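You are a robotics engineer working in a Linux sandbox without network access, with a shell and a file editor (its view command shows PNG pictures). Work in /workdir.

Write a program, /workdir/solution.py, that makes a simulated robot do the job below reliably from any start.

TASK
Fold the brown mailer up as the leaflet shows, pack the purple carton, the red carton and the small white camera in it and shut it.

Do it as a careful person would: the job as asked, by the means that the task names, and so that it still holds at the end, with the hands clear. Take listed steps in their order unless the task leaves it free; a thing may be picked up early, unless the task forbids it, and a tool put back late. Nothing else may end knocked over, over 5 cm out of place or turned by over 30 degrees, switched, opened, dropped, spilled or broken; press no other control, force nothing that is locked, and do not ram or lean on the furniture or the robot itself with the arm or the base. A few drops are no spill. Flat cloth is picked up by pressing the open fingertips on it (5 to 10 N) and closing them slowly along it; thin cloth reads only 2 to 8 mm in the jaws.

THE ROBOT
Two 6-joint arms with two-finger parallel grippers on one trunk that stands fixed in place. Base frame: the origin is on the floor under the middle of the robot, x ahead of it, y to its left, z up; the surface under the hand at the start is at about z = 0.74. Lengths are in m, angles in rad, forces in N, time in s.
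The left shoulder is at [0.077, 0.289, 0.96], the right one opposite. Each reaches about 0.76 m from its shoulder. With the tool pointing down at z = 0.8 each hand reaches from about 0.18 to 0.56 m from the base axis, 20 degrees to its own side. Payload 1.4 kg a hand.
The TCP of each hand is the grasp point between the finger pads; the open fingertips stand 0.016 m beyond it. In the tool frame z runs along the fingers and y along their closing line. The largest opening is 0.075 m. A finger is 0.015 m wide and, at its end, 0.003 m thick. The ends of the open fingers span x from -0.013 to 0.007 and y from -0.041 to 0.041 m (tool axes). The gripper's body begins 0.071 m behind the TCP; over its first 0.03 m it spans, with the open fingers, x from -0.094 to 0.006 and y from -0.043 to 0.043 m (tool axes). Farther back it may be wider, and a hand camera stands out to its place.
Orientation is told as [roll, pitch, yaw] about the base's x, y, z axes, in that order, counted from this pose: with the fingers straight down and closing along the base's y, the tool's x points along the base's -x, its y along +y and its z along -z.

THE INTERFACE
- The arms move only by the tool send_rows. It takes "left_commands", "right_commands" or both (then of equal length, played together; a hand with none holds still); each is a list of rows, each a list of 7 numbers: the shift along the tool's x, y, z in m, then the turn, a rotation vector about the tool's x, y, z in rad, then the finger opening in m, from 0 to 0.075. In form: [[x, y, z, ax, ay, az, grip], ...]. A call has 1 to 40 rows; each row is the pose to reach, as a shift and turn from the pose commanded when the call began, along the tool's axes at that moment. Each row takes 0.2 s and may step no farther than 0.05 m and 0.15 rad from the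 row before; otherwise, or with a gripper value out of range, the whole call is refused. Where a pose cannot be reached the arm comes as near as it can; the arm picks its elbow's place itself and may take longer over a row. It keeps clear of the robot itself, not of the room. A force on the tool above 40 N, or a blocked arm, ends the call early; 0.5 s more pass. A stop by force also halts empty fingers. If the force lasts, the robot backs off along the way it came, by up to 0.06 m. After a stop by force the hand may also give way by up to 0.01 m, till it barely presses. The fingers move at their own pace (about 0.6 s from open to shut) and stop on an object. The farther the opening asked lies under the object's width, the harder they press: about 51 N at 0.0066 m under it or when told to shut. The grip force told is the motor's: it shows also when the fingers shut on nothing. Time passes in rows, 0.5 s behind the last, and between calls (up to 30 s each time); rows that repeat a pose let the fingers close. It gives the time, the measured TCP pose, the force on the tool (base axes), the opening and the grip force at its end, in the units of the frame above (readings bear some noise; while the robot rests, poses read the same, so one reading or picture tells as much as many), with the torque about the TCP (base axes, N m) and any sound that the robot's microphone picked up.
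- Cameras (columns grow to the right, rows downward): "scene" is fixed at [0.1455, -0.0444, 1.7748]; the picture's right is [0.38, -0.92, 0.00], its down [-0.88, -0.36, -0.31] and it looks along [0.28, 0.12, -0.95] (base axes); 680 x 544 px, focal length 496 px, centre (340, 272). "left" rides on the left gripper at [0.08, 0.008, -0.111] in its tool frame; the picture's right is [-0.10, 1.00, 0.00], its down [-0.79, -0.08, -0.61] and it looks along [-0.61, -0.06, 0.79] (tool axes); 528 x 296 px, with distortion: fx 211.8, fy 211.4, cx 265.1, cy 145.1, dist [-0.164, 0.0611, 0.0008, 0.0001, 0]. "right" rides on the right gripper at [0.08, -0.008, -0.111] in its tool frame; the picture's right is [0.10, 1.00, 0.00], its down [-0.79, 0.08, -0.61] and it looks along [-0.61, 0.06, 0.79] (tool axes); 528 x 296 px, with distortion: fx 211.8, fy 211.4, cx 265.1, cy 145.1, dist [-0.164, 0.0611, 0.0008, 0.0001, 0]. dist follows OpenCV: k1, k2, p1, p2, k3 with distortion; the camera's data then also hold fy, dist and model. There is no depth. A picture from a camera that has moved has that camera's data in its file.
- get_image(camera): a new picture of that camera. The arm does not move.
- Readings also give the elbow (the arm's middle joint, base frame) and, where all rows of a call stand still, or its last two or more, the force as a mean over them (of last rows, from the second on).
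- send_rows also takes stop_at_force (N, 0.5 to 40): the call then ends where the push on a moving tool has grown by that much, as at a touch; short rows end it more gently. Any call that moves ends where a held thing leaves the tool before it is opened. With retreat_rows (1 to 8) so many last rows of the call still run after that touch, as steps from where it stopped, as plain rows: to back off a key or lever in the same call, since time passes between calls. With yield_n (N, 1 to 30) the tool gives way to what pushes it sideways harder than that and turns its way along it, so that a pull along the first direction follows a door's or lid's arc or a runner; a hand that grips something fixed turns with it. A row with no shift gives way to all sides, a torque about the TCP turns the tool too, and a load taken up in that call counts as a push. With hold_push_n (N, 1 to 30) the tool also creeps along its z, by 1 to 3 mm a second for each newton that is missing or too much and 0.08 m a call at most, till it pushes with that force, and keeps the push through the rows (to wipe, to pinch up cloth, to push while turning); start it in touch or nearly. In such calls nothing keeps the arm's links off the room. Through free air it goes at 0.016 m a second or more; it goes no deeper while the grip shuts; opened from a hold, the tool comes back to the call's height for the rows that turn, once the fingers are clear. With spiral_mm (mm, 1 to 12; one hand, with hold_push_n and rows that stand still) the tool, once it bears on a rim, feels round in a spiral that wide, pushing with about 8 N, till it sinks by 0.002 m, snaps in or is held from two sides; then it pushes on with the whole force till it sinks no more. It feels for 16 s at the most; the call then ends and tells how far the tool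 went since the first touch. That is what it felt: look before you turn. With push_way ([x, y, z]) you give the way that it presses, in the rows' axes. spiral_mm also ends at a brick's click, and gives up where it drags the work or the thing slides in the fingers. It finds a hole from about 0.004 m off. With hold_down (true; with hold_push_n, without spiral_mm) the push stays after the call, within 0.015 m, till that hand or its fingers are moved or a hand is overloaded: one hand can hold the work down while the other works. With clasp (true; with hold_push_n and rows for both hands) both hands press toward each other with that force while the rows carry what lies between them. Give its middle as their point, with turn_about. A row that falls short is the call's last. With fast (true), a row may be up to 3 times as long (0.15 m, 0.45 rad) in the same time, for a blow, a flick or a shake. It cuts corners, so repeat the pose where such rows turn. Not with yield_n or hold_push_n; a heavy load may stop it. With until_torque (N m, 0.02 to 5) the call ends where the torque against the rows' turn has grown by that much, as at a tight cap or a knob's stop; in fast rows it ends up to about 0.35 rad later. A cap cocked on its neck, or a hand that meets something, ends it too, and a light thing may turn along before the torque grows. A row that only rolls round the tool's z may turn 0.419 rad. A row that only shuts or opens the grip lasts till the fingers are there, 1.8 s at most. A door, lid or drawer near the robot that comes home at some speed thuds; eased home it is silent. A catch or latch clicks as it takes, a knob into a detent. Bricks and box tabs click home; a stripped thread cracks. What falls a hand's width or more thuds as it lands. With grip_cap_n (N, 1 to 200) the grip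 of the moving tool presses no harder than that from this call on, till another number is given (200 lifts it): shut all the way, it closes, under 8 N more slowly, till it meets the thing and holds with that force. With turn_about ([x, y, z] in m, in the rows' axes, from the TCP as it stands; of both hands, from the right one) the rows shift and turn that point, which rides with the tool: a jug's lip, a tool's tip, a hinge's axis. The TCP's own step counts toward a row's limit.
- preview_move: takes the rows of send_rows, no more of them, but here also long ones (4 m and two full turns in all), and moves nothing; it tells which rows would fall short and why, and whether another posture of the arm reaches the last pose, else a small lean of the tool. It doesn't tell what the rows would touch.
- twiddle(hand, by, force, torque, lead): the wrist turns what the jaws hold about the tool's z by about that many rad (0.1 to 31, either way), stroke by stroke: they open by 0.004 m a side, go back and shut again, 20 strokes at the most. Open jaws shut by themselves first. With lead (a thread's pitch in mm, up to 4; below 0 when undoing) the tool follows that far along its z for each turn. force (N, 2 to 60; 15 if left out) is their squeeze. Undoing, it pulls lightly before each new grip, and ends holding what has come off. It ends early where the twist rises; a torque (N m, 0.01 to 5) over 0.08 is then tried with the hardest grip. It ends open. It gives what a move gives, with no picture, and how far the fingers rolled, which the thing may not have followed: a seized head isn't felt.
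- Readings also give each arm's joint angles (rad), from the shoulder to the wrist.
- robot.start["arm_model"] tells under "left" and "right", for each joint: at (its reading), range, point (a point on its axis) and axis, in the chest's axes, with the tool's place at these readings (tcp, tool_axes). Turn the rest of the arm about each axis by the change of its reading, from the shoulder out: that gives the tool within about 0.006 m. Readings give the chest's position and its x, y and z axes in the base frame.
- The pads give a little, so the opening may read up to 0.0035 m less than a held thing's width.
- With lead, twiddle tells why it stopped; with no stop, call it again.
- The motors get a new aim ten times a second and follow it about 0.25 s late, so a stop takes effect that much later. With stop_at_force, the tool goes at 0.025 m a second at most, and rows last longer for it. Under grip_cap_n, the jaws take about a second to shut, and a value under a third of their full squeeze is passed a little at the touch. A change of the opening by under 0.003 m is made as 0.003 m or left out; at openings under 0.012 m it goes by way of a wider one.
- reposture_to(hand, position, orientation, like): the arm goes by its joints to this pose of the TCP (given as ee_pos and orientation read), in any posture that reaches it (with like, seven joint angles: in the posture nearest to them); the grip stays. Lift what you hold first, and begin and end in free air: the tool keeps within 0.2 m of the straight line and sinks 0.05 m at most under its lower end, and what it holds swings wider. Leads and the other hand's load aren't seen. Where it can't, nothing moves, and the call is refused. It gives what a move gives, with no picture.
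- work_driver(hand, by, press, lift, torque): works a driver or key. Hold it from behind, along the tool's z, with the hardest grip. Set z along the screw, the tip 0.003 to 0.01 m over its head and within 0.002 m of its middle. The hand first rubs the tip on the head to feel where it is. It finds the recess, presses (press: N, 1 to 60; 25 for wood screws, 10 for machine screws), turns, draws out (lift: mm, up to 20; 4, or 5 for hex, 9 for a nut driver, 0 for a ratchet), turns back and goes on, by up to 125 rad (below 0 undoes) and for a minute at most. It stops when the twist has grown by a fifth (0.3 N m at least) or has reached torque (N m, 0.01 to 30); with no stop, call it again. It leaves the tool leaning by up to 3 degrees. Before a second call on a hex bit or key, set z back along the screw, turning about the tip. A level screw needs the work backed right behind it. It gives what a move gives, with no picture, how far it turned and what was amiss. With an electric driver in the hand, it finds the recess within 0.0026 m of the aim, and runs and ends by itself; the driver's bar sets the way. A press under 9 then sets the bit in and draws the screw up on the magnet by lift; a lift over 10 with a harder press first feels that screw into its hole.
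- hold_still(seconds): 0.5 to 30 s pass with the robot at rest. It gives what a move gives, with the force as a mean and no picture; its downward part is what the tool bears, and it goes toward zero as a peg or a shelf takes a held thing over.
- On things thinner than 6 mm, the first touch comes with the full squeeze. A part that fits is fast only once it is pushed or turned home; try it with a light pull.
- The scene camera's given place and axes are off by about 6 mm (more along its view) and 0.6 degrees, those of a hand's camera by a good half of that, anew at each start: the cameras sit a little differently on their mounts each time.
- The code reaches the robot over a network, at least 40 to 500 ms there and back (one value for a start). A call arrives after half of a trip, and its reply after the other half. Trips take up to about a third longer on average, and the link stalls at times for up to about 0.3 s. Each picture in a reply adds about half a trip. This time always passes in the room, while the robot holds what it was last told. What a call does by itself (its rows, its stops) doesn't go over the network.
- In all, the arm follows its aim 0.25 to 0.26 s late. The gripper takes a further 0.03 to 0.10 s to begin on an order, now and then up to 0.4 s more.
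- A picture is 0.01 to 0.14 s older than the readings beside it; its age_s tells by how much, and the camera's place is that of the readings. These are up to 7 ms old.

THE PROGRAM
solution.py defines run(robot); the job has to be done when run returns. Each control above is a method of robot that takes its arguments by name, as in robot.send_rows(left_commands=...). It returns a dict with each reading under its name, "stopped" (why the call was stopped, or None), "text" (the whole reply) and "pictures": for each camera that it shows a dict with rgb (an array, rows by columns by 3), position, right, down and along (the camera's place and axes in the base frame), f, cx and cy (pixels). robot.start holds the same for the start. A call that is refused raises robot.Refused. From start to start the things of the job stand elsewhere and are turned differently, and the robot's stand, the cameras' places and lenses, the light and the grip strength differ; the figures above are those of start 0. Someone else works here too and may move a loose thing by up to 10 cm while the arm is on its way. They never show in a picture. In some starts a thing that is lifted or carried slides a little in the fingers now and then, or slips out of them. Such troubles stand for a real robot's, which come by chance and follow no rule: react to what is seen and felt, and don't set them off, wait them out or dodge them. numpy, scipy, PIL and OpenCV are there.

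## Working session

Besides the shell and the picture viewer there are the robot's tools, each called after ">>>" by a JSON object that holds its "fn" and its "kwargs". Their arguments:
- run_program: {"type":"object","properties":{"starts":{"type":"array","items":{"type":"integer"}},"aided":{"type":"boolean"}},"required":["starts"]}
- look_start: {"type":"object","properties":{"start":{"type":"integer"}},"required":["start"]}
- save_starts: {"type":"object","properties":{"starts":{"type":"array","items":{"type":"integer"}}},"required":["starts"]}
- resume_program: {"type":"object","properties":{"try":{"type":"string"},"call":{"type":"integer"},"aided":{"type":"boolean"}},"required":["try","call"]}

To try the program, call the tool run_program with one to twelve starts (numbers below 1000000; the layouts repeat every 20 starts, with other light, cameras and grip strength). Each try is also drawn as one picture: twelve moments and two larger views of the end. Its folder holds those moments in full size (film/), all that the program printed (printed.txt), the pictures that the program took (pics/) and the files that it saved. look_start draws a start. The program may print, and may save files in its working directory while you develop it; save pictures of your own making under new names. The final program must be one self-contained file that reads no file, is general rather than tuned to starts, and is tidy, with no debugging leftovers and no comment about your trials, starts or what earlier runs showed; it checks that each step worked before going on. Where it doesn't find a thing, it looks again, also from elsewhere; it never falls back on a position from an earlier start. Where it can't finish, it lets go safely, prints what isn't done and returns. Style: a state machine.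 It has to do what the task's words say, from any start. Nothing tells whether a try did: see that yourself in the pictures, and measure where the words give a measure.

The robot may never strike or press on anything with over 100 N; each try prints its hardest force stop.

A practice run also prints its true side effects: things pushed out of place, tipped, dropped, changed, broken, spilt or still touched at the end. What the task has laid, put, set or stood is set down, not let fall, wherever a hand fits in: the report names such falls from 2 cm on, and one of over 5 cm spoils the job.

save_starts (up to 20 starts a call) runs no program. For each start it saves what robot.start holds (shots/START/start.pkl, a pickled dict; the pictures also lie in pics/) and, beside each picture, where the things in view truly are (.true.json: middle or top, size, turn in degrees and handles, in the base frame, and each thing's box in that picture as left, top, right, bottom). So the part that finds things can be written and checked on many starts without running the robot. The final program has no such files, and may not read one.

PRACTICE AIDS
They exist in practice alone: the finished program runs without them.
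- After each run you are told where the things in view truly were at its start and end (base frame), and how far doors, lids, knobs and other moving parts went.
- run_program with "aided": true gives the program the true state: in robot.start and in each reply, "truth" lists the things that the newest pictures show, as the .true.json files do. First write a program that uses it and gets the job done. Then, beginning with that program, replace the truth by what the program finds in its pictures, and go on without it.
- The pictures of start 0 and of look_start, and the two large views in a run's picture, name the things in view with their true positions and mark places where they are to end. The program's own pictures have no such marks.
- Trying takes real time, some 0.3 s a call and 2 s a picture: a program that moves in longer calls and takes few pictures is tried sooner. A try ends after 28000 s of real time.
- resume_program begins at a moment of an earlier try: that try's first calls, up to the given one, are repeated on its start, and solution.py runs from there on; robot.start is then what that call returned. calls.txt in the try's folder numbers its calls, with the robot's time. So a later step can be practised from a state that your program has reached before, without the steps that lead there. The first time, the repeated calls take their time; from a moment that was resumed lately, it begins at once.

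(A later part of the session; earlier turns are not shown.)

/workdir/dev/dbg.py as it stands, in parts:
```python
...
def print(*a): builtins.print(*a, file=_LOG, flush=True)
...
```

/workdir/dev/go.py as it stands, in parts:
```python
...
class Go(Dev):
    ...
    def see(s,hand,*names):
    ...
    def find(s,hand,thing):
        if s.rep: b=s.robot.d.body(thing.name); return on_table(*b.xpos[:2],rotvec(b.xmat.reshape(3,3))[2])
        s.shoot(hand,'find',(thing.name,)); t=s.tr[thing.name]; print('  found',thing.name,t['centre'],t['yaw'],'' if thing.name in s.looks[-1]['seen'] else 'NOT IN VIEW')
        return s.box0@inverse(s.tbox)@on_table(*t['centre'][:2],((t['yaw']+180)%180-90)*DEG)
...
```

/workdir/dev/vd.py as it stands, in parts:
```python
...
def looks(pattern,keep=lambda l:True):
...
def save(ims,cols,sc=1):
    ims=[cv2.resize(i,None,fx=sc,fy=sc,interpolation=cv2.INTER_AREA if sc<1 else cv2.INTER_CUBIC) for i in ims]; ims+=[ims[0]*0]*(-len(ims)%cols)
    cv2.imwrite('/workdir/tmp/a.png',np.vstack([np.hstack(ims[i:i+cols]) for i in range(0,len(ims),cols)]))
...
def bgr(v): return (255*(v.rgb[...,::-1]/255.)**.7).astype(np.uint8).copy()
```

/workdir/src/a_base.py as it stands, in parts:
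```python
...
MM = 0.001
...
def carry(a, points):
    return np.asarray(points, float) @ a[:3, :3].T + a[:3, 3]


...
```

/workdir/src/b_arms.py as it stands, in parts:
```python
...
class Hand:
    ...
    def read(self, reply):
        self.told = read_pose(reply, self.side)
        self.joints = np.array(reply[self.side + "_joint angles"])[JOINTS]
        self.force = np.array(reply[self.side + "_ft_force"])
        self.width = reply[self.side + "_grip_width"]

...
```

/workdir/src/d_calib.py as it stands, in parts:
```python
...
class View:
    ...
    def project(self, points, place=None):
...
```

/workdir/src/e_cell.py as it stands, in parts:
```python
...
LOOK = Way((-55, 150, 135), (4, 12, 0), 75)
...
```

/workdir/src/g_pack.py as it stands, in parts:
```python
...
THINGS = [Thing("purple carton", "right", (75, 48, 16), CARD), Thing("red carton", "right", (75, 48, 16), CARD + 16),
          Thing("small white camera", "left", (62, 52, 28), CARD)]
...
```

```bash
cd /workdir && cat src/g_pack.py src/h_lid.py 
```

```text
# ---------------------------------------------------------------- packing

class Thing(NamedTuple):
    name: str
    side: str           # the hand that takes it
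    size: Sequence      # length, width and height in mm
    floor: float        # the height it is set down at


THINGS = [Thing("purple carton", "right", (75, 48, 16), CARD), Thing("red carton", "right", (75, 48, 16), CARD + 16),
          Thing("small white camera", "left", (62, 52, 28), CARD)]
SOFT = 9        # N of grip for the things
PITCH = 32      # the fingers' tilt while they hold a thing, which keeps the hand clear of the lid


BESIDE = Way((-30, 185, 118), (PITCH, 0, 0), 72)
HULL = np.array([(88, 0, -121, 24), (-20, 0, -70, 62), (-80, 0, -70, 56), (-44, 0, -170, 40), (-44, 0, -240, 48)]) * MM    # balls


def slanted(pitch, yaw):
    """The tool's angles with the jaws turned by yaw and the fingers pitched about their closing line."""
    return pitch * np.cos(yaw * DEG), -pitch * np.sin(yaw * DEG), yaw


class Packer(Folder):
    def footprint(self, hand, thing, place):
        """Points round the foot of a thing, on the mailer and told for the left side, in mm."""
        square = [(a, b) for a, b in product(np.linspace(-0.5, 0.5, 9), repeat=2) if max(abs(a), abs(b)) == 0.5]
        return carry(inverse(self.box) @ place, np.pad(square, ((0, 0), (0, 1))) * thing.size * MM) / MM * (1, hand.sign, 1)

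    def has_room(self, hand, target, opening):
        """Whether the hand reaches a pose clear of the mailer, with its camera and open fingers over the lane that the blank took up."""
        balls = carry(target, HULL[:, :3])
        u, v, _ = carry(inverse(self.box), balls).T
        beside = np.hypot(np.maximum(np.abs(u) - 0.07, 0), np.maximum(np.abs(v) - 0.1, 0)) > HULL[:, 3]
        low = [(balls[0], 0.25, 0.115)]
        for way in (1, -1):
            low += [(carry(target, (0, way * opening / 2, 0)), 0.236 if opening else 1, 0.09), (carry(target, (0, way * 0.043, -0.071)), 0.255, 0.1)]
        in_lane = all(hand.sign * (point[1] - self.lane) < edge or point[2] > TABLE + height for point, edge, height in low)
        return beside.all() and in_lane and hand.reaches(target)

    def fits(self, hand, ways, frame):
        return all(self.has_room(hand, *way.within(frame, hand.sign)[:2]) for way in ways)

    def choose_grasp(self, hand, thing, place):
        """The best grasp for which there is room, if there is one, and whether it suits packing."""
        options = product((0, 8, -8, 16, -16), (PITCH, PITCH + 6))
        for skew, pitch in sorted(options, key=lambda o: abs(o[0]) / 8 + (o[1] - PITCH) / 7):
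            grasp = Way((0, 0, 2 + thing.size[2] / 4), slanted(pitch, skew), thing.size[1] + 22)
            if self.fits(hand, (grasp, grasp.back(65), grasp.back(90).up(30)), place):
                return grasp, abs(skew) <= 8
        return None, False

    def stage(self, hand):
        """Where beside the mailer a thing is laid for a better grasp."""
        return 60, max(170, 186 + hand.sign * (self.lane - self.box[1, 3]) / MM)

    def on_mailer(self, hand, place):
        return carry(inverse(self.box), place[:3, 3])[:2] / MM * (1, hand.sign)

    def drag(self, hand, thing, place, goal):
        """Draw a thing sideways and then lengthways to a goal beside the mailer, with the closed fingers on its top."""
        u, v = self.on_mailer(hand, place)
        options = product((0, 20, -20, 35, -35, 50, -50), (PITCH, 42, 52, 22), (0, thing.size[0] / 4))
        for yaw, pitch, short in sorted(options, key=lambda o: abs(o[0]) / 20 + abs(o[1] - PITCH) / 8 + o[2] / 6):
            top = Way((u - short, v, thing.size[2] + 1), slanted(pitch, yaw))
            if self.fits(hand, (top, top.back(50).up(40)), self.box):
                break
        else:
            raise Trouble(f"the {thing.name} is out of reach")
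        self.go({hand: [top.back(50).up(60), top.back(40).up(10)]})
        if apart(place, self.find(hand, thing)) < 25:
            route = [top] + [Way((along - short, goal[1], top.tip[2]), slanted(pitch, 0)) for along in (u, goal[0])]
            route[1:] = [way if self.fits(hand, [way], self.box) else way._replace(angles=top.angles) for way in route[1:]]
            self.go({hand: [top.up(8), top, top._replace(push=-5 * UP)]}, 0.05)
            for start, end in zip(route, route[1:]):
                pull = np.subtract(end.tip, start.tip)
                push = 2.3 * pull / max(np.linalg.norm(pull), 10) - 5 * UP
                self.go({hand: [start._replace(push=push), end._replace(push=push)]}, 0.08)
            top = route[-1]
            self.go({hand: [top._replace(push=-5 * UP), top]}, 0.06)
        self.go({hand: [top.back(30).up(60)]})

    def take(self, hand, thing):
        """Pick a thing up, with a second look from just above it. Returns the grasp, if it holds, and whether that suits packing."""
        place = self.find(hand, thing)
        grasp, suits = self.choose_grasp(hand, thing, place)
        if not grasp:
            self.drag(hand, thing, place, self.stage(hand))
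            return None, False
        self.go({hand: [grasp.back(90).up(30), grasp.back(65)]}, frame=place)
        before, place = place, self.find(hand, thing)
        if apart(before, place) > 25:
            self.go({hand: [grasp.back(90).up(30)]}, frame=before)
            return None, False
        self.go({hand: [grasp.back(40), grasp]}, 0.07, place)
        self.trace(hand, ['at'], grasp, 0)
        held = grasp._replace(opening=30)
        self.go({hand: [held]}, 0.06, place, grip_cap_n=SOFT, rest=4)
        self.trace(hand, ['shut'], grasp, 0)
        self.go({hand: [held.up(12)] + suits * [held.back(90).up(30)]}, 0.12, place)
        return (held, suits) if self.holds(hand, thing) else (None, False)

    @staticmethod
    def holds(hand, thing):
        return -5 < hand.width / MM - thing.size[1] < 14

    def set_down(self, hand, spot, opening):
        self.go({hand: [spot, spot._replace(push=-3 * UP)]}, 0.04)
        self.trace(hand, ['down'], spot, 0)
        free = spot._replace(opening=opening)
        self.go({hand: [spot, free, free]}, 0.06)
        return free

    def lay_nearer(self, hand, held):
        spot = held._replace(tip=np.add(held.tip, (*self.stage(hand), 0)))
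        self.go({hand: [spot.up(12)]}, 0.12, carrying=True)
        self.go({hand: [self.set_down(hand, spot, 72).back(30).up(90)]})

    def put_in(self, hand, thing, held):
        """Carry the held thing in between the wings and set it down."""
        spot = held._replace(tip=(7, 32, held.tip[2] + thing.floor), angles=(np.hypot(*held.angles[:2]), 0, 0))
        route = [(-50, 175, 114), (-50, 14, 112), (2, 16, 102), (7, 20, 66), (7, 32, 52)]
        self.go({hand: [spot._replace(tip=tip) for tip in route]}, 0.15, carrying=True)
        self.trace(hand, ['over'], spot, 0)
        free = self.set_down(hand, spot, thing.size[1] + 8)
        self.go({hand: [free._replace(tip=tip) for tip in route[::-1]]}, 0.15)

    def pack(self, thing):
        hand = self.arms.hands[thing.side]
        for _ in range(8):
            self.go({hand: [BESIDE]})
            held, suits = self.take(hand, thing)
            print('held', held and np.round(held.angles), suits)
            if suits:
                return self.put_in(hand, thing, held)
            if held:
                self.lay_nearer(hand, held)
        raise Trouble(f"the {thing.name} cannot be picked up")


# ---------------------------------------------------------------- the lid

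def face(name, point, **angles):
    """A point on a panel's outer face in mm, and the direction that folds the panel further."""
    frame = panel_frames(np.eye(4), {key.replace("_", " "): angle for key, angle in {"back": 90, **angles}.items()})[name]
    return carry(frame, np.array([*point, 0]) * MM) / MM, frame[:3, 2]


# The tuck flap's way into the mailer: the lid's angle and its own, the fingers' pitch and opening, and both torques in N mm.
TUCK = np.array([(2, 0, 2, 0, 60, 0), (4, 20, 24, 0, 100, 220), (4, 40, 44, 0, 100, 220), (3, 60, 63, 0, 90, 220), (2, 78, 80, 0, 80, 220),
                 (6, 88, 74, 28, 150, 200), (12, 98, 66, 38, 220, 200), (19, 106, 58, 38, 230, 200), (27, 113, 52, 38, 230, 200),
                 (35, 120, 48, 38, 230, 200), (43, 125, 48, 38, 230, 200), (50, 122, 50, 0, 230, 140), (57, 119, 53, 0, 230, 120),
                 (64, 116, 56, 0, 230, 110)])
PINCHED = 4     # up to this step the flap lies between the jaws


class Closer(Packer):
    def hold_wall(self, hand, force=200):
        """Pinch a side wall near the front and press the mailer to the table by it."""
        across = Way((-8, 100, 54), (52, 0, 0), 34)
        self.go({hand: [across._replace(tip=(-20, 110, 125), angles=(35, 0, 0)), across._replace(tip=(-12, 100, 86))]})
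        self.go({hand: [across]}, 0.08)
        pinch = across._replace(opening=10, grip=0)
        self.pinch(hand, pinch, force)
        self.hold(hand, pinch._replace(push=-5 * UP))

    def bring(self, hand, place):
        """Slide the folded mailer to a place by one of its side walls."""
        self.hold_wall(hand, 20)
        eased = self.pinned[1]._replace(push=-1 * UP)
        self.go({hand: [eased]}, 0.06)
        self.box = place
        self.go({hand: [eased]}, 0.06, rest=2)
        self.leave_wall(hand)

    def leave_wall(self, hand):
        here = Way(self.where(hand), (52, 0, 0), 30)
        self.go({hand: [here._replace(opening=10, grip=0)]}, 0.1)
        self.go({hand: [here, here._replace(tip=(-14, 100, 90)), here._replace(tip=(-20, 150, 115), angles=(35, 10, 0))]}, 0.12)

    def fold_wing(self, hand, last=170):
        """Fold a wing flat against the lid with a fingertip, so that it springs back to about a right angle."""

        def way(angle, extra=0.0):
            lean = np.interp(angle, (0, 20, 90, 140), (0, 6, 0, -8))
            point, onward = face("left wing", (132.5 + 50, 92 + 43), lid=lean, left_wing=angle)
            tilt = [np.interp(angle, (0, 90, 130, 170), values) for values in ((15, 22, 45, 52), (45, 42, 25, 15))]
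            force = resistance(max(angle, 0), 111) / 43 * (angle > 0) + extra
            return Way(point - 5 * onward, (*tilt, 0), push=force * onward), onward

        behind = way(-15)[0]
        self.go({hand: [behind._replace(tip=(0, 200, 130), angles=(15, 30, 0)), behind._replace(tip=(80, 195, 140))]})
        self.settle(hand, behind)
        self.drive(hand, way, np.linspace(10, last, 12), rigid=True)
        self.work(hand, [way(last, -0.5)[0]], 0.08, rigid=True, rest=10)
        self.note("over*")
        back = [way(angle)[0]._replace(push=(0, 0, 0)) for angle in (150, 125, 100, 75)]
        self.work(hand, back + [back[-1]._replace(tip=(-10, 170, 135), angles=(25, 20, 0))], 0.14)

    @staticmethod
    def on_lid(angle, force=0.0, clear=0.0):
        """A fingertip on the lid's outer face, and the direction that shuts the lid."""
        point, onward = face("lid", (132.5 + 62, 45), lid=angle)
        return Way(point + (3, 0, 2) - clear * onward, (3, 48, 0), push=force * onward), onward

    def tuck_in(self, hand, other):
        """Turn the tuck flap down between the jaws, then push it in with one fingertip while the other hand leans the lid."""
        v = -32     # in line with the other hand, or the two pushes would turn the mailer

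        def ways(step, radius, extras=(0, 0)):
            lid, tuck, pitch, opening, lid_torque, tuck_torque = (np.interp(step, range(len(TUCK)), column) for column in TUCK.T)
            angles = (0, 45, -90, pitch)
            point, onward = face("tuck", (252 + radius, v), lid=lid, tuck=tuck)
            if step > PINCHED:
                force = tuck_torque / radius + extras[0]
                rest = lid_torque - force * (radius + 119.5 * np.cos(tuck * DEG))
                point -= np.interp(lid + tuck - pitch, (0, 70), (0, 4.5)) * onward
                return (Way(point, angles, opening, 1, force * onward), onward), self.on_lid(lid, max(rest, 0) / 62 + extras[1])
            lever = np.cross(point - on_panel("lid", (252, v), back=90, lid=lid), OUT)
            push = (lid_torque - tuck_torque) / 120 * face("lid", (252, 0), lid=lid)[1] - 4 * UP
            pinch = Way(point + onward * CARD / 2, angles, push=push, twist=(push @ lever - tuck_torque) * OUT)
            return (pinch, 0 * UP), (self.on_lid(lid, 0, 4)[0], 0 * UP)

        pinch = ways(0, 44)[0][0]._replace(push=(0, 0, 0), twist=(0, 0, 0))
        astride = pinch._replace(opening=56)
        self.go({hand: [((-10, 170, 190), (15, 25, -45), 56), astride._replace(tip=(50, 150, 255)), astride._replace(tip=(55, v + 35, 270))],
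                 other: [((20, 190, 125), (20, 25, 0)), ((105, 170, 160), (8, 40, 0)), self.on_lid(-10, 0, 12)[0]]}, grip_cap_n=200)
        self.go({hand: [astride], other: [self.on_lid(-4, 0, 7)[0]]}, 0.08)
        self.go({hand: [pinch] * 4})
        self.trace(hand, ['pinch'], pinch, 0)
        radius, extras = self.where(hand)[2] - on_panel("lid", (252, 0), back=90)[2], np.zeros(2)
        for first in range(0, len(TUCK) - 1):
            halfway, (work, lean) = ways(first + 0.5, radius, extras), ways(first + 1, radius, extras)
            self.go({hand: [halfway[0][0], work[0]], other: [halfway[1][0], lean[0]]}, 0.06)
            lags = np.array([(work[0].tip - self.where(hand, 1)) @ work[1], (lean[0].tip - self.where(other)) @ lean[1]])
            extras = np.clip(extras + (0.08, 0.15) * np.clip(lags, -12, 15), -2, 4)
            self.trace(hand, [first + 1], work[0], extras[0])
            if first > 3: self.trace(other, [first + 1], lean[0], extras[1])
        self.note("in*")
        last = work[0]._replace(push=(0, 0, 0))
        self.go({hand: [last, last._replace(tip=last.tip + (-25, 0, 18))], other: [self.on_lid(65, 4)[0]]}, 0.06)
        self.note("free*")
        for angle in (70, 77, 84, 92):
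            self.go({other: [self.on_lid(angle, 6)[0]]}, 0.04)
            self.trace(other, [angle], self.on_lid(angle)[0], 0)
        self.go({other: [self.on_lid(92, 9)[0]]}, 0.04, rest=5)
        self.note("home*")
        self.go({other: [self.on_lid(90)[0], self.on_lid(90)[0].up(70)]}, 0.06, rest=10)
        self.note("end*")
```

```bash
cd /workdir && cat src/i_job.py dev/go.py dev/vd.py dev/mk.sh
```

```text
# ---------------------------------------------------------------- the job

SHUTTING = on_table(0.4, -0.005, 0)


class Job(Closer):
    """The states of the job. Each one acts, checks what came of it and returns the state that follows."""

    def __init__(self, robot):
        super().__init__(robot)
        self.worker = self.holder = self.place = None
        self.waiting = list(THINGS)

    def swap(self):
        self.worker, self.holder = self.holder, self.worker

    def nearer_first(self):
        """The hands, beginning with the one that reaches its back ear more easily."""
        return sorted(self.both, key=lambda hand: np.linalg.norm(carry(self.box, (0.114, 0.1 * hand.sign, 0)) - hand.chain.points[0]))

    def angle(self, panel):
        """The angle at which a panel of the working hand's side was last seen."""
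        return self.angles.get(f"{self.worker.side} {panel}", 0)

    def check(self, panel):
        """Look at the mailer with the working hand, and return the angle of a panel."""
        name = panel if panel in PANELS else f"{self.worker.side} {panel}"
        self.see(self.worker, name)
        return self.angles[name]

    def locate(self):
        """find the flat mailer"""
        for hand in self.both:
            self.arms.anchor(hand)
        self.box = None
        self.go({hand: [OVERVIEWS[self.attempt % len(OVERVIEWS)]] for hand in self.both}, frame=ROOM)
        sightings = self.sight()
        if len(sightings) < 2:
            return self.locate
        self.box = calibrate(self.both, sightings, blank_in(sightings[0]))
        self.go({self.left: [((380, 60, 160), (22, 0, 0), 75)], self.right: [((380, 150, 160), (22, 0, 0), 75)]},
                frame=on_table(0, self.box[1, 3], 0))
        ahead = self.sight()
        if len(ahead) < 2 or max(apart(self.box, blank_in(sighting)) for sighting in ahead) > 25:
            return self.locate
        self.box = calibrate(self.both, sightings + ahead, self.box)
        for view, place, _ in sightings + ahead:
            view.place = self.box @ place
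        left, right = (free_beside(view, self.box) for view, *_ in sightings)
        self.log('free', left / MM, right / MM)
        self.lane = self.box[1, 3] + np.clip((left - right) / 2, -0.025, 0.025)
        self.place = choose_place(ahead[0][0], self.box, self.lane)
        return self.square

    def square(self):
        """draw the flat mailer to where both hands can work on it"""
        self.go({hand: [self.towing().up(90)] for hand in self.both})
        sightings = self.sight()
        if not sightings:
            return self.locate
        before, self.box = self.box, blank_in(min(sightings, key=lambda sighting: np.trace(sighting[2])))
        self.log('square', gap(self.box, self.place)[[0, 1, 5]] * (1000, 1000, 57.3))
        if apart(before, self.box) > 35:
            return self.square
        if apart(self.box, self.place) < 6 + 1.5 * self.attempt:
            return self.survey
        target = self.box @ nudge(1.15 * gap(self.box, self.place))     # the fingertips creep over the card
        if abs(gap(self.box, self.place)[5]) > 3 * DEG:     # the lid only goes ahead once it is lined up
            target[0, 3] = min(self.box[0, 3] + 0.02, self.place[0, 3] - 0.04)
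        self.slide(target)
        return self.square

    def survey(self):
        """calibrate the hands on the flat mailer"""
        sightings, frame = [], self.box
        for way in SURVEY:
            self.go({hand: [way] for hand in self.both}, frame=frame)
            sightings += self.sight()
            if {view.hand for view, *_ in sightings} != set(self.both):
                return self.locate
            self.box = calibrate(self.both, sightings, self.box)
        agreeing = [sighting for sighting in sightings if apart(self.box, blank_in(sighting)) < 8]
        self.log('misfit', [round(apart(self.box, blank_in(sighting))) for sighting in sightings], 'off', apart(self.box, self.place))
        if len(agreeing) < 9:
            return self.survey
        self.box = calibrate(self.both, agreeing, self.box)
        if apart(self.box, self.place) > 20:
            return self.square
        self.worker, self.holder = self.nearer_first()
        self.pin(self.holder, PIN_FLAT)
        return self.crease_side

    def crease_side(self):
        """break in the crease of a side flap while there is room for it"""
        self.go({self.worker: [((0, 250, 80), (12, 7, 0), 75, 1)]})
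        raised = self.prise(self.worker, self.side_flap(self.worker))
        self.check("inner")
        if not raised:
            return self.crease_side
        return self.front_ear if "front" in self.angles else self.front_wall

    def front_wall(self):
        """stand the front wall up"""
        turning = Way((-80, 120, 130), (15, 15, -50), 30)
        self.go({self.worker: [turning, ((-110, 105, 90), (4, 16, -90), 75, -1)]})
        if self.angles.get("front", 0) > 8 or self.prise(self.worker, FRONT_WALL):
            self.turn_over(self.worker, FRONT_WALL, 138, 10)
        self.go({self.worker: [turning]})
        return self.front_ear if self.check("front") > 70 else self.front_wall

    def front_ear(self):
        """fold a front ear in"""
        self.go({self.worker: [((-70, 145, 120), (6, 0, 0), 36)]})
        self.fold_front_ear(self.worker, 168 + 5 * self.attempt)
        return self.make_room if self.check("front ear") > 86 else self.front_ear

    def make_room(self):
        """push the things away from the edge of a back ear"""
        hand = self.worker
        for thing in THINGS:
            if thing.side == hand.side:
                self.go({hand: [BESIDE]})
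                place = self.find(hand, thing)
                rim = self.footprint(hand, thing, place)
                inner = rim[np.abs(rim[:, 0] - 95) < 30, 1].min(initial=999)
                self.log(thing.name, 'inner edge', inner)
                if inner < 184:
                    self.drag(hand, thing, place, self.on_mailer(hand, place) + (0, 191 - inner))
                    return self.make_room
        return self.back_ear

    def back_ear(self):
        """fold a back ear in"""
        self.go({self.worker: [((20, 160, 120), (15, 7, 0), 50, 1), ((80, 165, 90), (20, 7, 0), 50, 1)]})
        for _ in range(1 + self.attempt if self.angle("back ear") < 8 else 0):
            self.flick(self.worker, BACK_EAR)
        self.turn_over(self.worker, BACK_EAR, 170, 3.5)
        if self.check("back ear") < 86:
            return self.back_ear
        return self.back_wall if self.holder.side + " back ear" in self.angles else self.change_hands

    def change_hands(self):
        """hold the mailer with the other hand"""
        self.swap()
        self.pin(self.holder, PIN_EARS)
        self.see(self.worker)
        return self.crease_side

    def back_wall(self):
        """stand the back wall up"""
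        self.swap()
        self.pin(self.holder, PIN_WALLS)
        self.see(self.worker)
        self.go({self.worker: [((95, 110, 110), (16, 0, 0), 36)]})
        held = self.raise_back_wall(self.worker)
        self.unpin(self.pinned)
        self.pinned = (self.worker, held, self.box)
        self.swap()
        if self.check("back") < 84:
            raise Trouble("the back wall has slipped out of the fingers")
        return self.clamp

    def clamp(self):
        """set the front wall upright and hold both walls by their ears"""
        held = self.pinned[1]
        self.hold(self.worker, self.clamp_ears(self.worker))
        self.leave_ear(self.holder, held)
        self.swap()
        self.see(self.worker, "front", "back", self.worker.side + " front ear", self.worker.side + " back ear")
        if min(self.angles["front"], self.angles["back"]) < 84:
            raise Trouble("the front and back walls do not stay upright")
        return self.side_up

    def side_up(self):
        """raise a side flap"""
        self.go({self.worker: [((-10, 160, 120), (24, 7, 0), 60, 1), ((0, 250, 80), (15, 7, 0), 60, 1)]})
        self.lift_side(self.worker)
        self.note("lifted")
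        return self.side_over

    def side_over(self):
        """roll a side wall over the ears and lock it"""
        self.roll_side(self.worker)
        self.note("rolled*")
        holding = self.lock_side(self.worker)
        self.angles.update({f"{self.worker.side} {panel}": 90 for panel in ("outer", "top", "inner")})
        angles = self.pinned[1].angles
        self.hold(self.worker, holding)
        self.let_go(self.holder, angles)
        self.swap()
        self.see(self.worker)
        if self.angle("outer") < 80:
            return self.side_up
        return self.move_out

    def move_out(self):
        """move the folded mailer to where there is room to fill and shut it"""
        hand, hold, frame = self.pinned
        eased = hold._replace(push=-2 * UP, twist=(0, 0, 0))
        self.go({hand: [eased]}, 0.06, frame)
        self.box = on_table(0.405, np.clip(-0.005, self.lane - 0.02, self.lane + 0.02), 0)
        self.go({hand: [eased]}, 0.05, rest=2)
        self.let_go(hand, hold.angles)
        self.see(hand)
        return self.wing

    def wing(self):
        """fold a wing of the lid"""
        self.hold_wall(self.holder)
        self.see(self.worker)
        self.fold_wing(self.worker, 170 + 3 * self.attempt)
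        self.leave_wall(self.holder)
        if self.check("wing") < 88:
            return self.wing
        self.swap()
        return self.wing if self.angle("wing") < 88 else self.fill

    def fill(self):
        """pack the things"""
        thing = self.waiting[0]
        self.go({hand: [BESIDE] for hand in self.both})
        self.pack(thing)
        self.see(self.arms.hands[thing.side])
        self.waiting.pop(0)
        return self.fill if self.waiting else self.centre

    def centre(self):
        """bring the mailer to where both hands reach its lid"""
        if apart(self.box, SHUTTING) < 24:
            return self.shut
        hand = self.left if self.box[1, 3] > 0 else self.right
        self.go({hand: [BESIDE] for hand in self.both})
        self.bring(hand, SHUTTING)
        self.see(hand)
        return self.centre

    def shut(self):
        """shut the lid"""
        self.worker, self.holder = self.both
        self.go({hand: [BESIDE] for hand in self.both})
        self.tuck_in(self.worker, self.holder)
        self.go({hand: [LOOK] for hand in self.both})
        return None if self.check("lid") > 87 else self.shut

    def run(self, state=None):
        state, visits = state or self.locate, Counter()
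        while state:
            key = (state, self.worker, len(self.waiting))
            self.attempt = visits[key]
            visits[key] += 1
            if self.attempt > 7:
                raise Trouble(f"it has not been possible to {state.__doc__}")
            self.enter(state)
            state = state()

    def enter(self, state):
        pass


# aided driver: the job with the truth in place of see() and find(); records pictures
TRACE=True; VIEWS=((200,35),); STOP=None; FROM=None; MORE=True; LAYOUT=None; CHEAT=True
SETUP=dict(box=(.402,.002,0))
LOOK_B=Way((50,170,125),(10,15,0),75); LOOK_C=Way((-15,150,125),(0,25,-80),75)
def tname(n): return {'front':'front wall','back':'back wall'}.get(n) or n
class Go(Dev):
    looks=[]; state=''
    def log(s,*w): print('   .',*[round(float(x),1) if isinstance(x,(float,np.floating)) else x for x in w])
    def note(s,tag):
        if s.rep: return Dev.note(s,tag)
        print('  ',tag,s.news())
    def go(s,ways,*a,**k):
        try: return Dev.go(s,ways,*a,**k)
        finally:
            m=[t for t in s.arms.reply.get('truth') or [] if t['name']=='brown mailer']
            if m:
                now=np.r_[np.array(m[0]['centre'][:2])*1000,m[0]['yaw']*2.]; old=getattr(s,'lastbox',now); s.lastbox=now
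                if np.abs(now-old).max()>=5 and s.state not in ('square','move_out','centre'): print('   >> box jumped',np.round(now-old),'call',s.robot.n,*[s.tip(h) for h in s.both])
    def shoot(s,hand,tag,names=()):
        r=s.robot.get_image(camera=hand.side); T={t['name'].replace('brown mailer ',''):t for t in r.get('truth') or []}; s.tr.update(T)
        plain=lambda h:{k:(v.copy() if isinstance(v,np.ndarray) else v) for k,v in h.__dict__.items() if k!='chain'}
        s.looks.append(dict(n=s.robot.n,cam=hand.side,tag=tag,state=s.state,names=names,hands={h.side:plain(h) for h in s.both},truth=dict(s.tr),seen=list(T),box=s.box,angles=dict(s.angles),box0=getattr(s,'box0',None),tbox=s.tbox))
        pickle.dump((s.robot.start['arm_model'],s.looks),open('looks.pkl','wb'))
        return View(r['pictures'][hand.side],hand)
    def sight(s):
        s.arms.look=lambda cam:s.shoot(s.arms.hands[cam],'sight')
        return Job.sight(s)
    def tangle(s,n):
        if s.rep: return 90 if s.state=='clamp' else s.robot.angles()[n]
        for k,t in s.tr.items():
            if k.replace(' lid wing',' wing').replace(' wall','').replace(' flap','').replace(' strip','')==n: return t['now']
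        print('NO TRUTH',n,list(s.tr)); return 0
    def see(s,hand,*names):
        s.go({hand:[LOOK]})
        if not s.rep: s.shoot(hand,'A',names)
        s.refresh(); 
        if MORE and names and s.state!='crease_side':
            for tag,w in [('B',LOOK_B)]*(s.state=='back_ear')+[('C',LOOK_C)]*(s.state in ('front_wall','front_ear','back_wall','clamp','wing','shut')):
                s.go({hand:[w]})
                if not s.rep: s.shoot(hand,tag,names)
                s.go({hand:[LOOK]})
        for n in names: s.angles[n]=s.tangle(n)
        print('  see',hand.side,{n:round(s.angles[n]) for n in names},s.news())
    def find(s,hand,thing):
        if s.rep: b=s.robot.d.body(thing.name); return on_table(*b.xpos[:2],rotvec(b.xmat.reshape(3,3))[2])
        s.shoot(hand,'find',(thing.name,)); t=s.tr[thing.name]; print('  found',thing.name,t['centre'],t['yaw'],'' if thing.name in s.looks[-1]['seen'] else 'NOT IN VIEW')
        return s.box0@inverse(s.tbox)@on_table(*t['centre'][:2],((t['yaw']+180)%180-90)*DEG)
    def locate(s):
        if s.rep: s.box=s.robot.base(); s.lane=s.box[1,3]; s.place=s.box; return s.survey
        n=Job.locate(s)
        if n==s.square: m=s.tr['brown mailer']; print('  box',s.box[:2,3],rotvec(s.box[:3,:3])[2]/DEG,'true',m['centre'],m['yaw']+90,'place',s.place[:2,3],rotvec(s.place[:3,:3])[2]/DEG)
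        return n
    def survey(s):
        if s.rep:
            for w in SURVEY: s.go({h:[w] for h in s.both})
            s.worker,s.holder=s.nearer_first()
            s.pin(s.holder,PIN_FLAT); return s.crease_side
        pin=s.pin
        def first(*a): s.tbox=s.truebox(); s.box0=s.box; print('  belief err',gap(s.tbox,s.box)[[0,1,5]]*[1000,1000,57.3]); pin(*a)
        s.pin=first; n=Job.survey(s); del s.pin
        return n
    def enter(s,state):
        name=state.__name__; s.state=name; side=s.worker.side[0] if s.worker else ''
        tag=f'{name}_{side}{len(s.waiting) if name=="fill" else ""}{s.attempt or ""}'
        if s.rep: print('--',tag,s.robot.report())
        else: s.who=dict(worker=s.worker and s.worker.side,waiting=len(s.waiting),clicks=s.arms.clicks); s.ck(tag)
        if STOP and tag.startswith(STOP): raise StopIteration
BOXED={'front':90,'back':90,'front ear':90,'back ear':90,'outer':90,'top':90,'inner':90}
def run(robot):
    c=Go(robot); state=None
    if c.at:
        state=getattr(c,c.state); c.waiting=THINGS[3-c.who['waiting']:]
        if c.who['worker']: c.worker=c.arms.hands[c.who['worker']]; c.holder=[h for h in c.both if h is not c.worker][0]
        for h in c.both:
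            if not h.push.any(): c.arms.anchor(h,h.command)
    if FROM:
        c.box=c.robot.base(); c.lane=c.box[1,3]; c.worker,c.holder=c.both; c.angles={n:a for n,a in c.robot.angles().items() if a}; c.go({h:[LOOK] for h in c.both}); state=getattr(c,FROM)
    try: c.run(state); print('DONE',c.news()); builtins.print('DONE')
    except StopIteration: pass
    except Trouble as e: print('TROUBLE',c.state,e,c.news()); builtins.print('TROUBLE',c.state,e)
    except Exception: import traceback; print('TROUBLE',traceback.format_exc()); builtins.print('BUG',traceback.format_exc()[-150:])
    finally: pickle.dump(c.moves,open('moves.pkl','wb'))
# vision data: recorded looks with their truth
import sys,glob,pickle,json,numpy as np,cv2,time
g={}
for f in sorted(glob.glob('/workdir/src/[a-y]_*.py')): exec(compile(open(f).read(),f,'exec'),g)
globals().update(g); np.set_printoptions(precision=1,suppress=True,linewidth=200)
def short(k): return k.replace(' lid wing',' wing').replace(' wall','').replace(' flap','')
class Look: pass
def looks(pattern,keep=lambda l:True):
    for d in sorted(glob.glob('/workdir/runs/'+pattern+'*')):
        try: model,L=pickle.load(open(d+'/looks.pkl','rb'))
        except Exception: continue
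        P=[p for p in sorted(glob.glob(d+'/pics/*.png'),key=lambda p:int(p.split('/')[-1].split('_')[0])) if '/000_' not in p]
        for i,(l,p) in enumerate(zip(L,P)):
            if l.get('tbox') is None or not keep(l): continue
            o=Look(); o.l=l; o.name=d.split('/')[-1].replace('_start','_')+':%d'%i; o.hands={}
            for side,st in l['hands'].items():
                h=Hand.__new__(Hand); h.__dict__.update(st); h.chain=Chain(model[side],np.array([0,0,.96])); o.hands[side]=h
            pic=json.load(open(p[:-3]+'json')); pic['rgb']=cv2.imread(p)[...,::-1].copy()
            o.hand=o.hands[l['cam']]; o.view=View(pic,o.hand); T=l['truth']
            o.to=l['box0']@inverse(l['tbox']); m=T['brown mailer']
            o.box=o.to@on_table(*m['centre'][:2],(m['yaw']+90)*DEG)
            o.angles={short(k):t['now'] for k,t in T.items() if 'now' in t}
            o.things={t.name:o.to@on_table(*T[t.name]['centre'][:2],((T[t.name]['yaw']+180)%180-90)*DEG) for t in THINGS if t.name in T}
            yield o
def save(ims,cols,sc=1):
    ims=[cv2.resize(i,None,fx=sc,fy=sc,interpolation=cv2.INTER_AREA if sc<1 else cv2.INTER_CUBIC) for i in ims]; ims+=[ims[0]*0]*(-len(ims)%cols)
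    cv2.imwrite('/workdir/tmp/a.png',np.vstack([np.hstack(ims[i:i+cols]) for i in range(0,len(ims),cols)]))
def grey(a,lo,hi): return cv2.cvtColor((np.clip((a-lo)/(hi-lo),0,1)*255).astype(np.uint8),cv2.COLOR_GRAY2BGR)
def bgr(v): return (255*(v.rgb[...,::-1]/255.)**.7).astype(np.uint8).copy()
#!/bin/bash
# dev/mk.sh [-r RUNNUMBER CHECKPOINT] EXP...
cd /workdir; R=""
if [ "$1" = -r ]; then R=$(python3 -c "
import pickle,base64,glob,sys,zlib
f=glob.glob('runs/$2*/ck_$3.pkl')[0]; b=open(f,'rb').read()
print('import base64,zlib; RESUME=pickle.loads(zlib.decompress(base64.b64decode(%r)))'%base64.b64encode(zlib.compress(b)).decode()); print('resume try',f.split('/')[1],'call',pickle.loads(b)['n'],file=sys.stderr)"); shift 3; fi
(cat src/[a-y]_*.py dev/dbg.py; echo "$R"; cat $(for e in "$@"; do echo dev/$e.py; done)) > solution.py; python3 -m py_compile solution.py
```

```bash
cd /workdir && cat dev/dbg.py tmp/v3.py tmp/v4.py dev/lk.py dev/s.sh dev/l.sh dev/g.sh; ls runs | tail -20; cat shots/0/pics/*scene.true.json | head -c 2500
```

```text
# ---------------------------------------------------------------- development only
import builtins, pickle, time
np.set_printoptions(precision=4, suppress=True, linewidth=200)
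_LOG = open('out.txt', 'w')
def print(*a): builtins.print(*a, file=_LOG, flush=True)
def tool(az, tilt, yaw):
    return rot(np.array([np.sin(az * DEG), -np.cos(az * DEG), 0]) * tilt * DEG) @ rot_z(yaw * DEG) @ DOWN
VIEWS = ((170, 25), (90, 10)); QUIET = False; TRACE = False
RESUME = None
class Counted:
    def __init__(s, robot): s._r = robot; s.n = 0; s.start = robot.start; s.Refused = robot.Refused
    def __getattr__(s, k):
        f = getattr(s._r, k)
        def call(**a): s.n += 1; return f(**a)
        return call
class Dev(Job):
    def __init__(s, robot):
        s.rep = type(robot).__name__ == 'Rep'; s.tr = {}; s.tbox = None; s.at = None
        if not s.rep: robot = Counted(robot)
        if RESUME and not s.rep: robot.start = dict(robot.start, **RESUME['start']); robot.n = RESUME['n']
        super().__init__(robot); s.robot = robot; s.arms.log = lambda *w: print('   **' if w[0] == 'STOP' else '   ~', *w); s.moves = []
        if RESUME and not s.rep:
            s.at = RESUME['name']; s.__dict__.update(RESUME['cell'])
            for h in s.both: h.__dict__.update(RESUME[h.side]); h.push = np.r_[h.push, 0, 0, 0][:6]
            if isinstance(getattr(s, 'pinned', None), tuple): s.pinned = (s.arms.hands[s.pinned[0]], Way(*s.pinned[1]), s.pinned[2])
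    def ck(s, name):
        if s.rep: return
        plain = lambda v: isinstance(v, (np.ndarray, dict, float, int, str, type(None)))
        st = dict(name=name, n=s.robot.n, start={k: v for k, v in {**s.robot.start, **s.arms.reply}.items() if k not in ('pictures', 'text')}, cell={k: v for k, v in s.__dict__.items() if plain(v) and k not in ('at', 'rep')})
        if getattr(s, 'pinned', None): st['cell']['pinned'] = (s.pinned[0].side, tuple(s.pinned[1]), s.pinned[2])
        for h in s.both: st[h.side] = {k: v for k, v in h.__dict__.items() if plain(v)}
        pickle.dump(st, open(f'ck_{name}.pkl', 'wb')); print('CK', name, s.robot.n, 't=%.0f' % s.arms.reply['t'])
    def begin(s):
        if s.rep: s.box = s.robot.base()
        else:
            s.survey(); s.truth('left', 'right'); s.tbox = s.truebox(); s.box0 = s.box
    def truebox(s):
        m = s.tr['brown mailer']; yaw = (m['yaw'] + 90) * DEG
        return on_table(*m['centre'][:2], yaw)
    def refresh(s):
        if s.rep: B = s.robot.base(); s.box = on_table(B[0, 3], B[1, 3], rotvec(B[:3, :3])[2])
        else: s.box = s.box0 @ inverse(s.tbox) @ s.truebox()
    def truth(s, *cams, tag='', views=()):
        if s.rep:
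            print(tag, s.robot.report())
            if views: s.robot.snap(*views, tag=tag)
            s.tr = {k: dict(now=v) for k, v in s.robot.angles().items()}; return s.tr
        seen = {}
        for c in cams or ('scene', 'left', 'right'):
            r = s.robot.get_image(camera=c)
            for t in r.get('truth') or []: seen[t['name'].replace('brown mailer ', '')] = t
        sh = lambda n: n.replace('left ', 'l').replace('right ', 'r').replace('front ear', 'FE').replace('back ear', 'BE')
        m = seen.get('brown mailer', {})
        if tag or s.changed(seen): print(tag, '   box', m.get('centre'), m.get('yaw'), m.get('tilt'), ' '.join('%s=%.0f' % (sh(k), t['now']) for k, t in seen.items() if abs(t.get('now', 0) - s.tr.get(k, {}).get('now', 0)) >= 1))
        s.tr.update(seen); return s.tr
    def note(s, tag):
        if s.rep and QUIET and tag[:4] != 'rest': return
        s.truth(tag=tag, views=VIEWS if '*' in tag else ())
    def go(s, ways, speed=0.2, frame=None, say=False, **opts):
        st = super().go(ways, speed, frame, **opts); r = s.arms.reply; f = s.box if frame is None or isinstance(frame, dict) else frame
        extra = {k: v for k, v in r.items() if not (k.startswith(('left_', 'right_', 'chest', 'left joints', 'right joints')) or k in ('text', 't', 'truth', 'pictures', 'stopped', 'stops so far') or not v)}
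        if 'heard' in extra: print('   heard', extra['heard'])
        s.moves += [(getattr(s.robot, 'n', 0), getattr(s, 'state', ''), h.side, speed, h.aim, h.heading, h.push, h.joints, h.force) for h in ways]
        return st
    def trace(s, h, steps, w, extra):
        if TRACE: print('   ', steps[-1] if isinstance(steps[-1], str) else round(float(steps[-1]), 1), 'err', np.round(s.where(h, w[3]) - w[0], 1), 'x%.1f w%.1f F%.0f' % (extra, h.width * 1000, h.force[2]), s.news())
    def dump(s, *names):
        B = inverse(s.truebox())
        for n in names:
            t = s.tr[n]; print('     ', n, np.round(carry(B, t['centre']) * 1000, 1), {k: v for k, v in t.items() if k not in ('name', 'box', 'centre')})
    def changed(s, seen): return any(abs(t.get('now', 0) - s.tr.get(k, {}).get('now', 0)) >= 1 for k, t in seen.items())
    def tip(s, h, finger=0): return np.round(carry(inverse(s.box) @ h.pose, [0, h.sign * finger * h.width / 2, .016]) * 1000 * [1, h.sign, 1], 1)
    def news(s):
        if s.rep: return s.robot.report()
        now = dict(x.split('=') for x in s.live().replace('lid wing', 'W').replace('l top','lT').replace('r top','rT').replace('left', 'l').split(' ') if '=' in x); m = s.tr.get('brown mailer', {}); now['box'] = '%s,%s,%s' % (m['centre'][0], m['centre'][1], m['yaw']) if m else ''
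        old = getattr(s, 'old', {}); s.old = {**old, **now}
        return ' '.join(f'{k}={v}' for k, v in now.items() if old.get(k) != v)
    def live(s):
        if s.rep: return s.robot.report()
        sh = lambda n: n.replace('brown mailer ', '').replace('left ', 'l').replace('right ', 'r').replace('front ear', 'FE').replace('back ear', 'BE').replace(' wall top', 'T').replace('wall top', 'T').replace(' wall', '')
        T = s.arms.reply.get('truth') or []; m = [t for t in T if t['name'] == 'brown mailer']
        for t in T: s.tr[t['name'].replace('brown mailer ', '')] = t
        return ' '.join('%s=%.0f' % (sh(t['name']), t['now']) for t in T if abs(t.get('now', 0)) >= 1) + ''.join(' box %s %s t%s' % (t['centre'], t['yaw'], t['tilt']) for t in m)
    def mv(s, h, pts, speed=.1, tag='', **o):
        st = Cell.go(s, {h: pts}, speed, **o); w = Way(*pts[-1])
        print(tag, np.round(w[0]), 'err', np.round(s.tip(h, w[3]) - w[0], 1), 'F', h.force * [1, h.sign, 1], 'w%.0f' % (h.width * 1000), s.live(), (st or '')[:90], *[v for k, v in s.arms.reply.items() if 'sound' in k or 'heard' in k]); return st
exec(open('/workdir/dev/vd.py').read())
from multiprocessing import Pool
def job(i):
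    group=G[i]
    o=group[0]; rng=np.random.default_rng(1); st=o.l['state']
    ang={k:(round(v/5)*5 if abs(v)>3 else 0) for k,v in o.angles.items()}; names=[n for n in o.l['names'] if 'inner' not in n]
    if ang.get('back'): ang['lid']=ang.get('lid') or .1
    for n in names: ang[n]=90
    t=time.time(); b,a,q=fit_mailer([Evidence(x.view) for x in group],o.box@nudge([*rng.normal(0,.003,2),0,0,0,rng.normal(0,.015)]),ang,names,12)
    e=gap(o.box,b)[[0,1,5]]*[1000,1000*o.hand.sign,57.3]
    return st,'+'.join(x.l['tag'] for x in group),o.name,e,q,{n.replace('left ','').replace('right ',''):a[n]-o.angles.get(n,np.nan) for n in names},time.time()-t
G=[]
for o in looks(sys.argv[1],lambda l:l['tag'] in 'ABC'):
    if o.l['tag']=='A': G.append([o])
    else: G.append(G[-1]+[o])
R=Pool(2).map(job,range(len(G))); by={}
for r in R: by.setdefault(r[:2],[]).append(r)
for k,v in by.items():
    e=np.array([r[3] for r in v]); w=np.abs(e*[1,1,2]).max(1).argmax()
    print('%-13s%-4s n%d'%(*k,len(v)),'mean',e.mean(0),'sd',e.std(0),'worst',v[w][2],e[w],'q%.2f-%.2f'%(min(r[4] for r in v),max(r[4] for r in v)),{n:np.round([r[5][n] for r in v]).tolist() for n in v[0][5]} or '','%.1fs'%np.mean([r[6] for r in v]))
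exec(open('/workdir/dev/vd.py').read())
ims=[]
for a in sys.argv[1:]:
  r,ix=a.split(':')
  for o in looks(r):
    if o.name.split(':')[1] in ix.split(','):
        names=[n for n in o.l['names'] if n in PANELS]; E=Evidence(o.view); b,an,q=fit_mailer([E],o.box,o.angles,names,6); px,w,s=E.scores(b,an,.7)
        im=cv2.resize(bgr(o.view),None,fx=2,fy=2,interpolation=cv2.INTER_CUBIC)
        for p,x in zip(px,s): cv2.circle(im,tuple(np.round(p*2+.5).astype(int)),1,(0,255,0) if x>.15 else (0,255,255) if x>-.1 else (0,0,255),-1)
        c=np.clip(np.median(px,0)*2,(300,200),(756,392)).astype(int); ims.append(im[c[1]-200:c[1]+200,c[0]-300:c[0]+300]); print(o.name,{n:(o.angles[n],round(an[n])) for n in an if n in names or abs(an[n]-o.angles[n])>2},'%.2f'%q, 'truth %.0f fit %.0f'%(E.score(o.box,o.angles,.7),E.score(b,an,.7)))
save(ims,3,.7)
import sys,glob,pickle,cv2,numpy as np
# usage: lk.py scale cols RUN:i,j,k ...  (indices of looks)
sc,cols=float(sys.argv[1]),int(sys.argv[2]); out=[]
for a in sys.argv[3:]:
    r,ix=a.split(':'); d=glob.glob('/workdir/runs/%s*'%r)[0] if '_' not in r else '/workdir/runs/'+r
    P=[p for p in sorted(glob.glob(d+'/pics/*.png'),key=lambda p:int(p.split('/')[-1].split('_')[0])) if '/000_' not in p]
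    for i in ix.split(','):
        im=cv2.imread(P[int(i)]) if i[0]!='f' else cv2.imread(sorted(glob.glob(d+'/film/*.png'))[int(i[1:])])
        im=(255*(im/255.)**.8).astype(np.uint8); im=cv2.resize(im,(int(528*sc),int(296*sc)),interpolation=cv2.INTER_AREA if sc<1 else cv2.INTER_CUBIC)
        cv2.putText(im,r[-2:]+':'+i,(4,12),0,.4,(0,255,255),1); out.append(im)
out+=[out[0]*0]*(-len(out)%cols)
cv2.imwrite('/workdir/tmp/a.png',np.vstack([np.hstack(out[i:i+cols]) for i in range(0,len(out),cols)]))
#!/bin/bash
# compact summary of the last N runs
cd /workdir; for d in $(ls -d runs/* | tail -${1:-1}); do echo "== $d"; sed -E "s/\{.(stopped|hand out).*//" $d/out.txt | uniq | grep -E '^CK|see |TROUBLE|DONE|\*\*|box \[|belief|free|misfit' | sed -E 's/^CK ([a-z_0-9]*) ([0-9]*) t=.*/\1@\2/; s/ +/ /g; s/ see (left|right) \{([^}]*)\}.*/(\2)/; s/(left|right) //g; s/'"'"'//g' | cut -c1-${2:-130} | paste -sd' '; done
#!/bin/bash
# dev/l.sh RUN FROM TO : condensed log between two checkpoints
cd /workdir; sed -n "/^CK $2/,/^CK ${3:-zzz}/p" runs/$1*/out.txt | grep -v 'sight' | sed -E 's/ +/ /g; s/\[ /[/; s/ \]/]/; s/ err / /; s/ x-?0\.0//; s/box=0/b=/; s/~ settle /~/; s/^ //; s/(-?[0-9]+)\.[0-9]*([] ])/\1\2/g; s/(-?[0-9]+)\.[0-9]*([] ])/\1\2/g; s/; the commanded.*//' | cut -c1-${4:-140} | paste -sd'|' | sed 's/|CK /\n/g; s/ |/|/g'
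#!/bin/bash
# compact replica summary: dev/g.sh EXP specs...
cd /workdir; python3 dev/rep.py "$@" > tmp/r.txt 2>&1
python3 - <<'P'
import re
st=''; out=''; fl={}
def flush():
    global out,fl
    print(out,' '.join(f'{k}={v}' for k,v in fl.items())); out=''; fl={}
for l in open('/workdir/tmp/r.txt'):
    for k,v in re.findall(r'!(\S+)=(-?\d+)',l): fl[st+':'+k]=min(int(v),fl.get(st+':'+k,99))
    if l.startswith('=='): flush(); out=l.strip()[:40]+' ::'
    elif l.startswith('--'): st=l.split()[1]
    elif l.startswith(('TROUBLE','DONE','Trace')) or 'Error' in l:
        if l[:25] not in out: out+=' '+l.strip()[:110]+' |'
flush()
P
064_start1
064_start12
064_start15
065_start15
066_start15
067_start1
067_start12
067_start15
067_start4
067_start6
067_start9
068_start1
069_start1
070_start1
071_start12
071_start15
071_start4
071_start6
072_start4
073_start15
{"time_s": 0.0, "things": [{"name": "brown mailer", "centre": [0.294, 0.017, 0.741], "size": [0.206, 0.123, 0.003], "yaw": -92.0, "tilt": 0, "foot_top_z": [0.74, 0.743], "box": [283, 299, 398, 395]}, {"name": "purple carton", "centre": [0.467, -0.181, 0.748], "size": [0.048, 0.075, 0.016], "yaw": -108.0, "tilt": 0, "foot_top_z": [0.74, 0.756]}, {"name": "brown mailer inside", "top": [0.298, 0.017, 0.743], "size": [0.162, 0.096], "yaw": -92.0}, {"name": "red carton", "centre": [0.598, -0.184, 0.748], "size": [0.048, 0.075, 0.016], "yaw": -71.0, "tilt": 0, "foot_top_z": [0.74, 0.756], "box": [468, 237, 491, 244]}, {"name": "small white camera", "centre": [0.474, 0.261, 0.754], "size": [0.052, 0.062, 0.028], "yaw": -71.0, "tilt": 0, "foot_top_z": [0.74, 0.768]}, {"name": "brown mailer left outer wall", "centre": [0.299, 0.156, 0.741], "moves": "turns", "axis": [1.0, -0.03, 0.0], "pivot": [0.298, 0.121, 0.741], "now": 0.0,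 "shut_open": [90.0, 0.0], "box": [253, 289, 309, 351]}, {"name": "brown mailer left back ear", "centre": [0.394, 0.142, 0.741], "handles": [[0.391, 0.164, 0.741]], "moves": "turns", "axis": [1.0, -0.03, 0.0], "pivot": [0.395, 0.114, 0.741], "now": 0.0, "shut_open": [90.0, 0.0], "box": [291, 285, 317, 299]}, {"name": "brown mailer left wall top", "centre": [0.3, 0.195, 0.741], "moves": "turns", "axis": [1.0, -0.03, 0.0], "pivot": [0.3, 0.192, 0.741], "now": 0.0, "shut_open": [90.0, 0.0], "box": [251, 286, 279, 336]}, {"name": "brown mailer right wall top", "centre": [0.289, -0.16, 0.741], "moves": "turns", "axis": [-1.0, 0.03, 0.0], "pivot": [0.289, -0.157, 0.741], "now": 0.0, "shut_open": [90.0, 0.0], "box": [407, 356, 432, 410]}, {"name": "brown mailer right outer wall", "centre": [0.29, -0.122, 0.741], "moves": "turns", "axis": [-1.0, 0.03, 0.0], "pivot": [0.291, -0.086, 0.741], "now": 0.0, "shut_open": [90.0, 0.0], "box": [374, 340, 430, 411]}, {"name": "brown mailer right inner wall", "centre": [0.287, -0.199, 0.741], "handles": [[0.286, -0.226, 0.741]], "moves": "turns", "axis": [-1.0, 0.03, 0.0], "pivot": [0.288, -0.164, 0.741], "now": 0.0, "shut_open": [90.0, 0.0], "box": [410, 357, 462, 419]}, {"name": "brown mailer back wall", "centre": [0.391, 0.014, 0.741], "moves": "turns", "axis": [-0.03, -1.0, 0.0], "pivot": [0.356, 0.015, 0.741], "now": -0.0, "shut_open": [90.0, 0.0], "box": [311, 273, 410, 339]}, {"name": "brown mailer left front ear", "centre": [0.203, 0.148, 0.741], "handles": [[0.207, 0.17, 0.741]], "moves": "turns", "axis
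```

```bash
cd /workdir
cat > tmp/f0.py <<'E'
exec(open('/workdir/dev/vd.py').read())
L=list(looks('0[67]',lambda l:l['tag']=='find'))
print(len(L))
from collections import Counter
print(Counter((o.name.split(':')[0],o.l['names'][0][:3]) for o in L))
ims=[]
rng=np.random.default_rng(0)
for i in rng.choice(len(L),16,replace=False):
    o=L[i]; im=bgr(o.view); t=[t for t in THINGS if t.name==o.l['names'][0]][0]
    c=np.array(list(product((-.5,.5),(-.5,.5),(0,1))))*t.size*MM
    for p in o.view.project(carry(o.things[t.name],c)): cv2.circle(im,tuple(np.round(p).astype(int)),1,(0,255,0),-1)
    cv2.putText(im,o.name+' '+t.name[:3],(4,12),0,.4,(0,255,255),1); ims.append(im)
save(ims,4,.75)
E
python3 tmp/f0.py
```

```text
53
Counter({('069_1', 'sma'): 5, ('071_12', 'pur'): 5, ('071_12', 'red'): 5, ('071_15', 'pur'): 5, ('071_12', 'sma'): 3, ('071_15', 'sma'): 3, ('071_15', 'red'): 3, ('071_4', 'pur'): 3, ('064_15', 'pur'): 2, ('068_1', 'pur'): 2, ('068_1', 'red'): 2, ('068_1', 'sma'): 2, ('064_1', 'pur'): 1, ('064_1', 'red'): 1, ('064_1', 'sma'): 1, ('064_15', 'red'): 1, ('064_15', 'sma'): 1, ('067_1', 'sma'): 1, ('067_1', 'pur'): 1, ('067_1', 'red'): 1, ('067_9', 'pur'): 1, ('067_9', 'red'): 1, ('067_9', 'sma'): 1, ('071_4', 'sma'): 1, ('071_4', 'red'): 1})
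```

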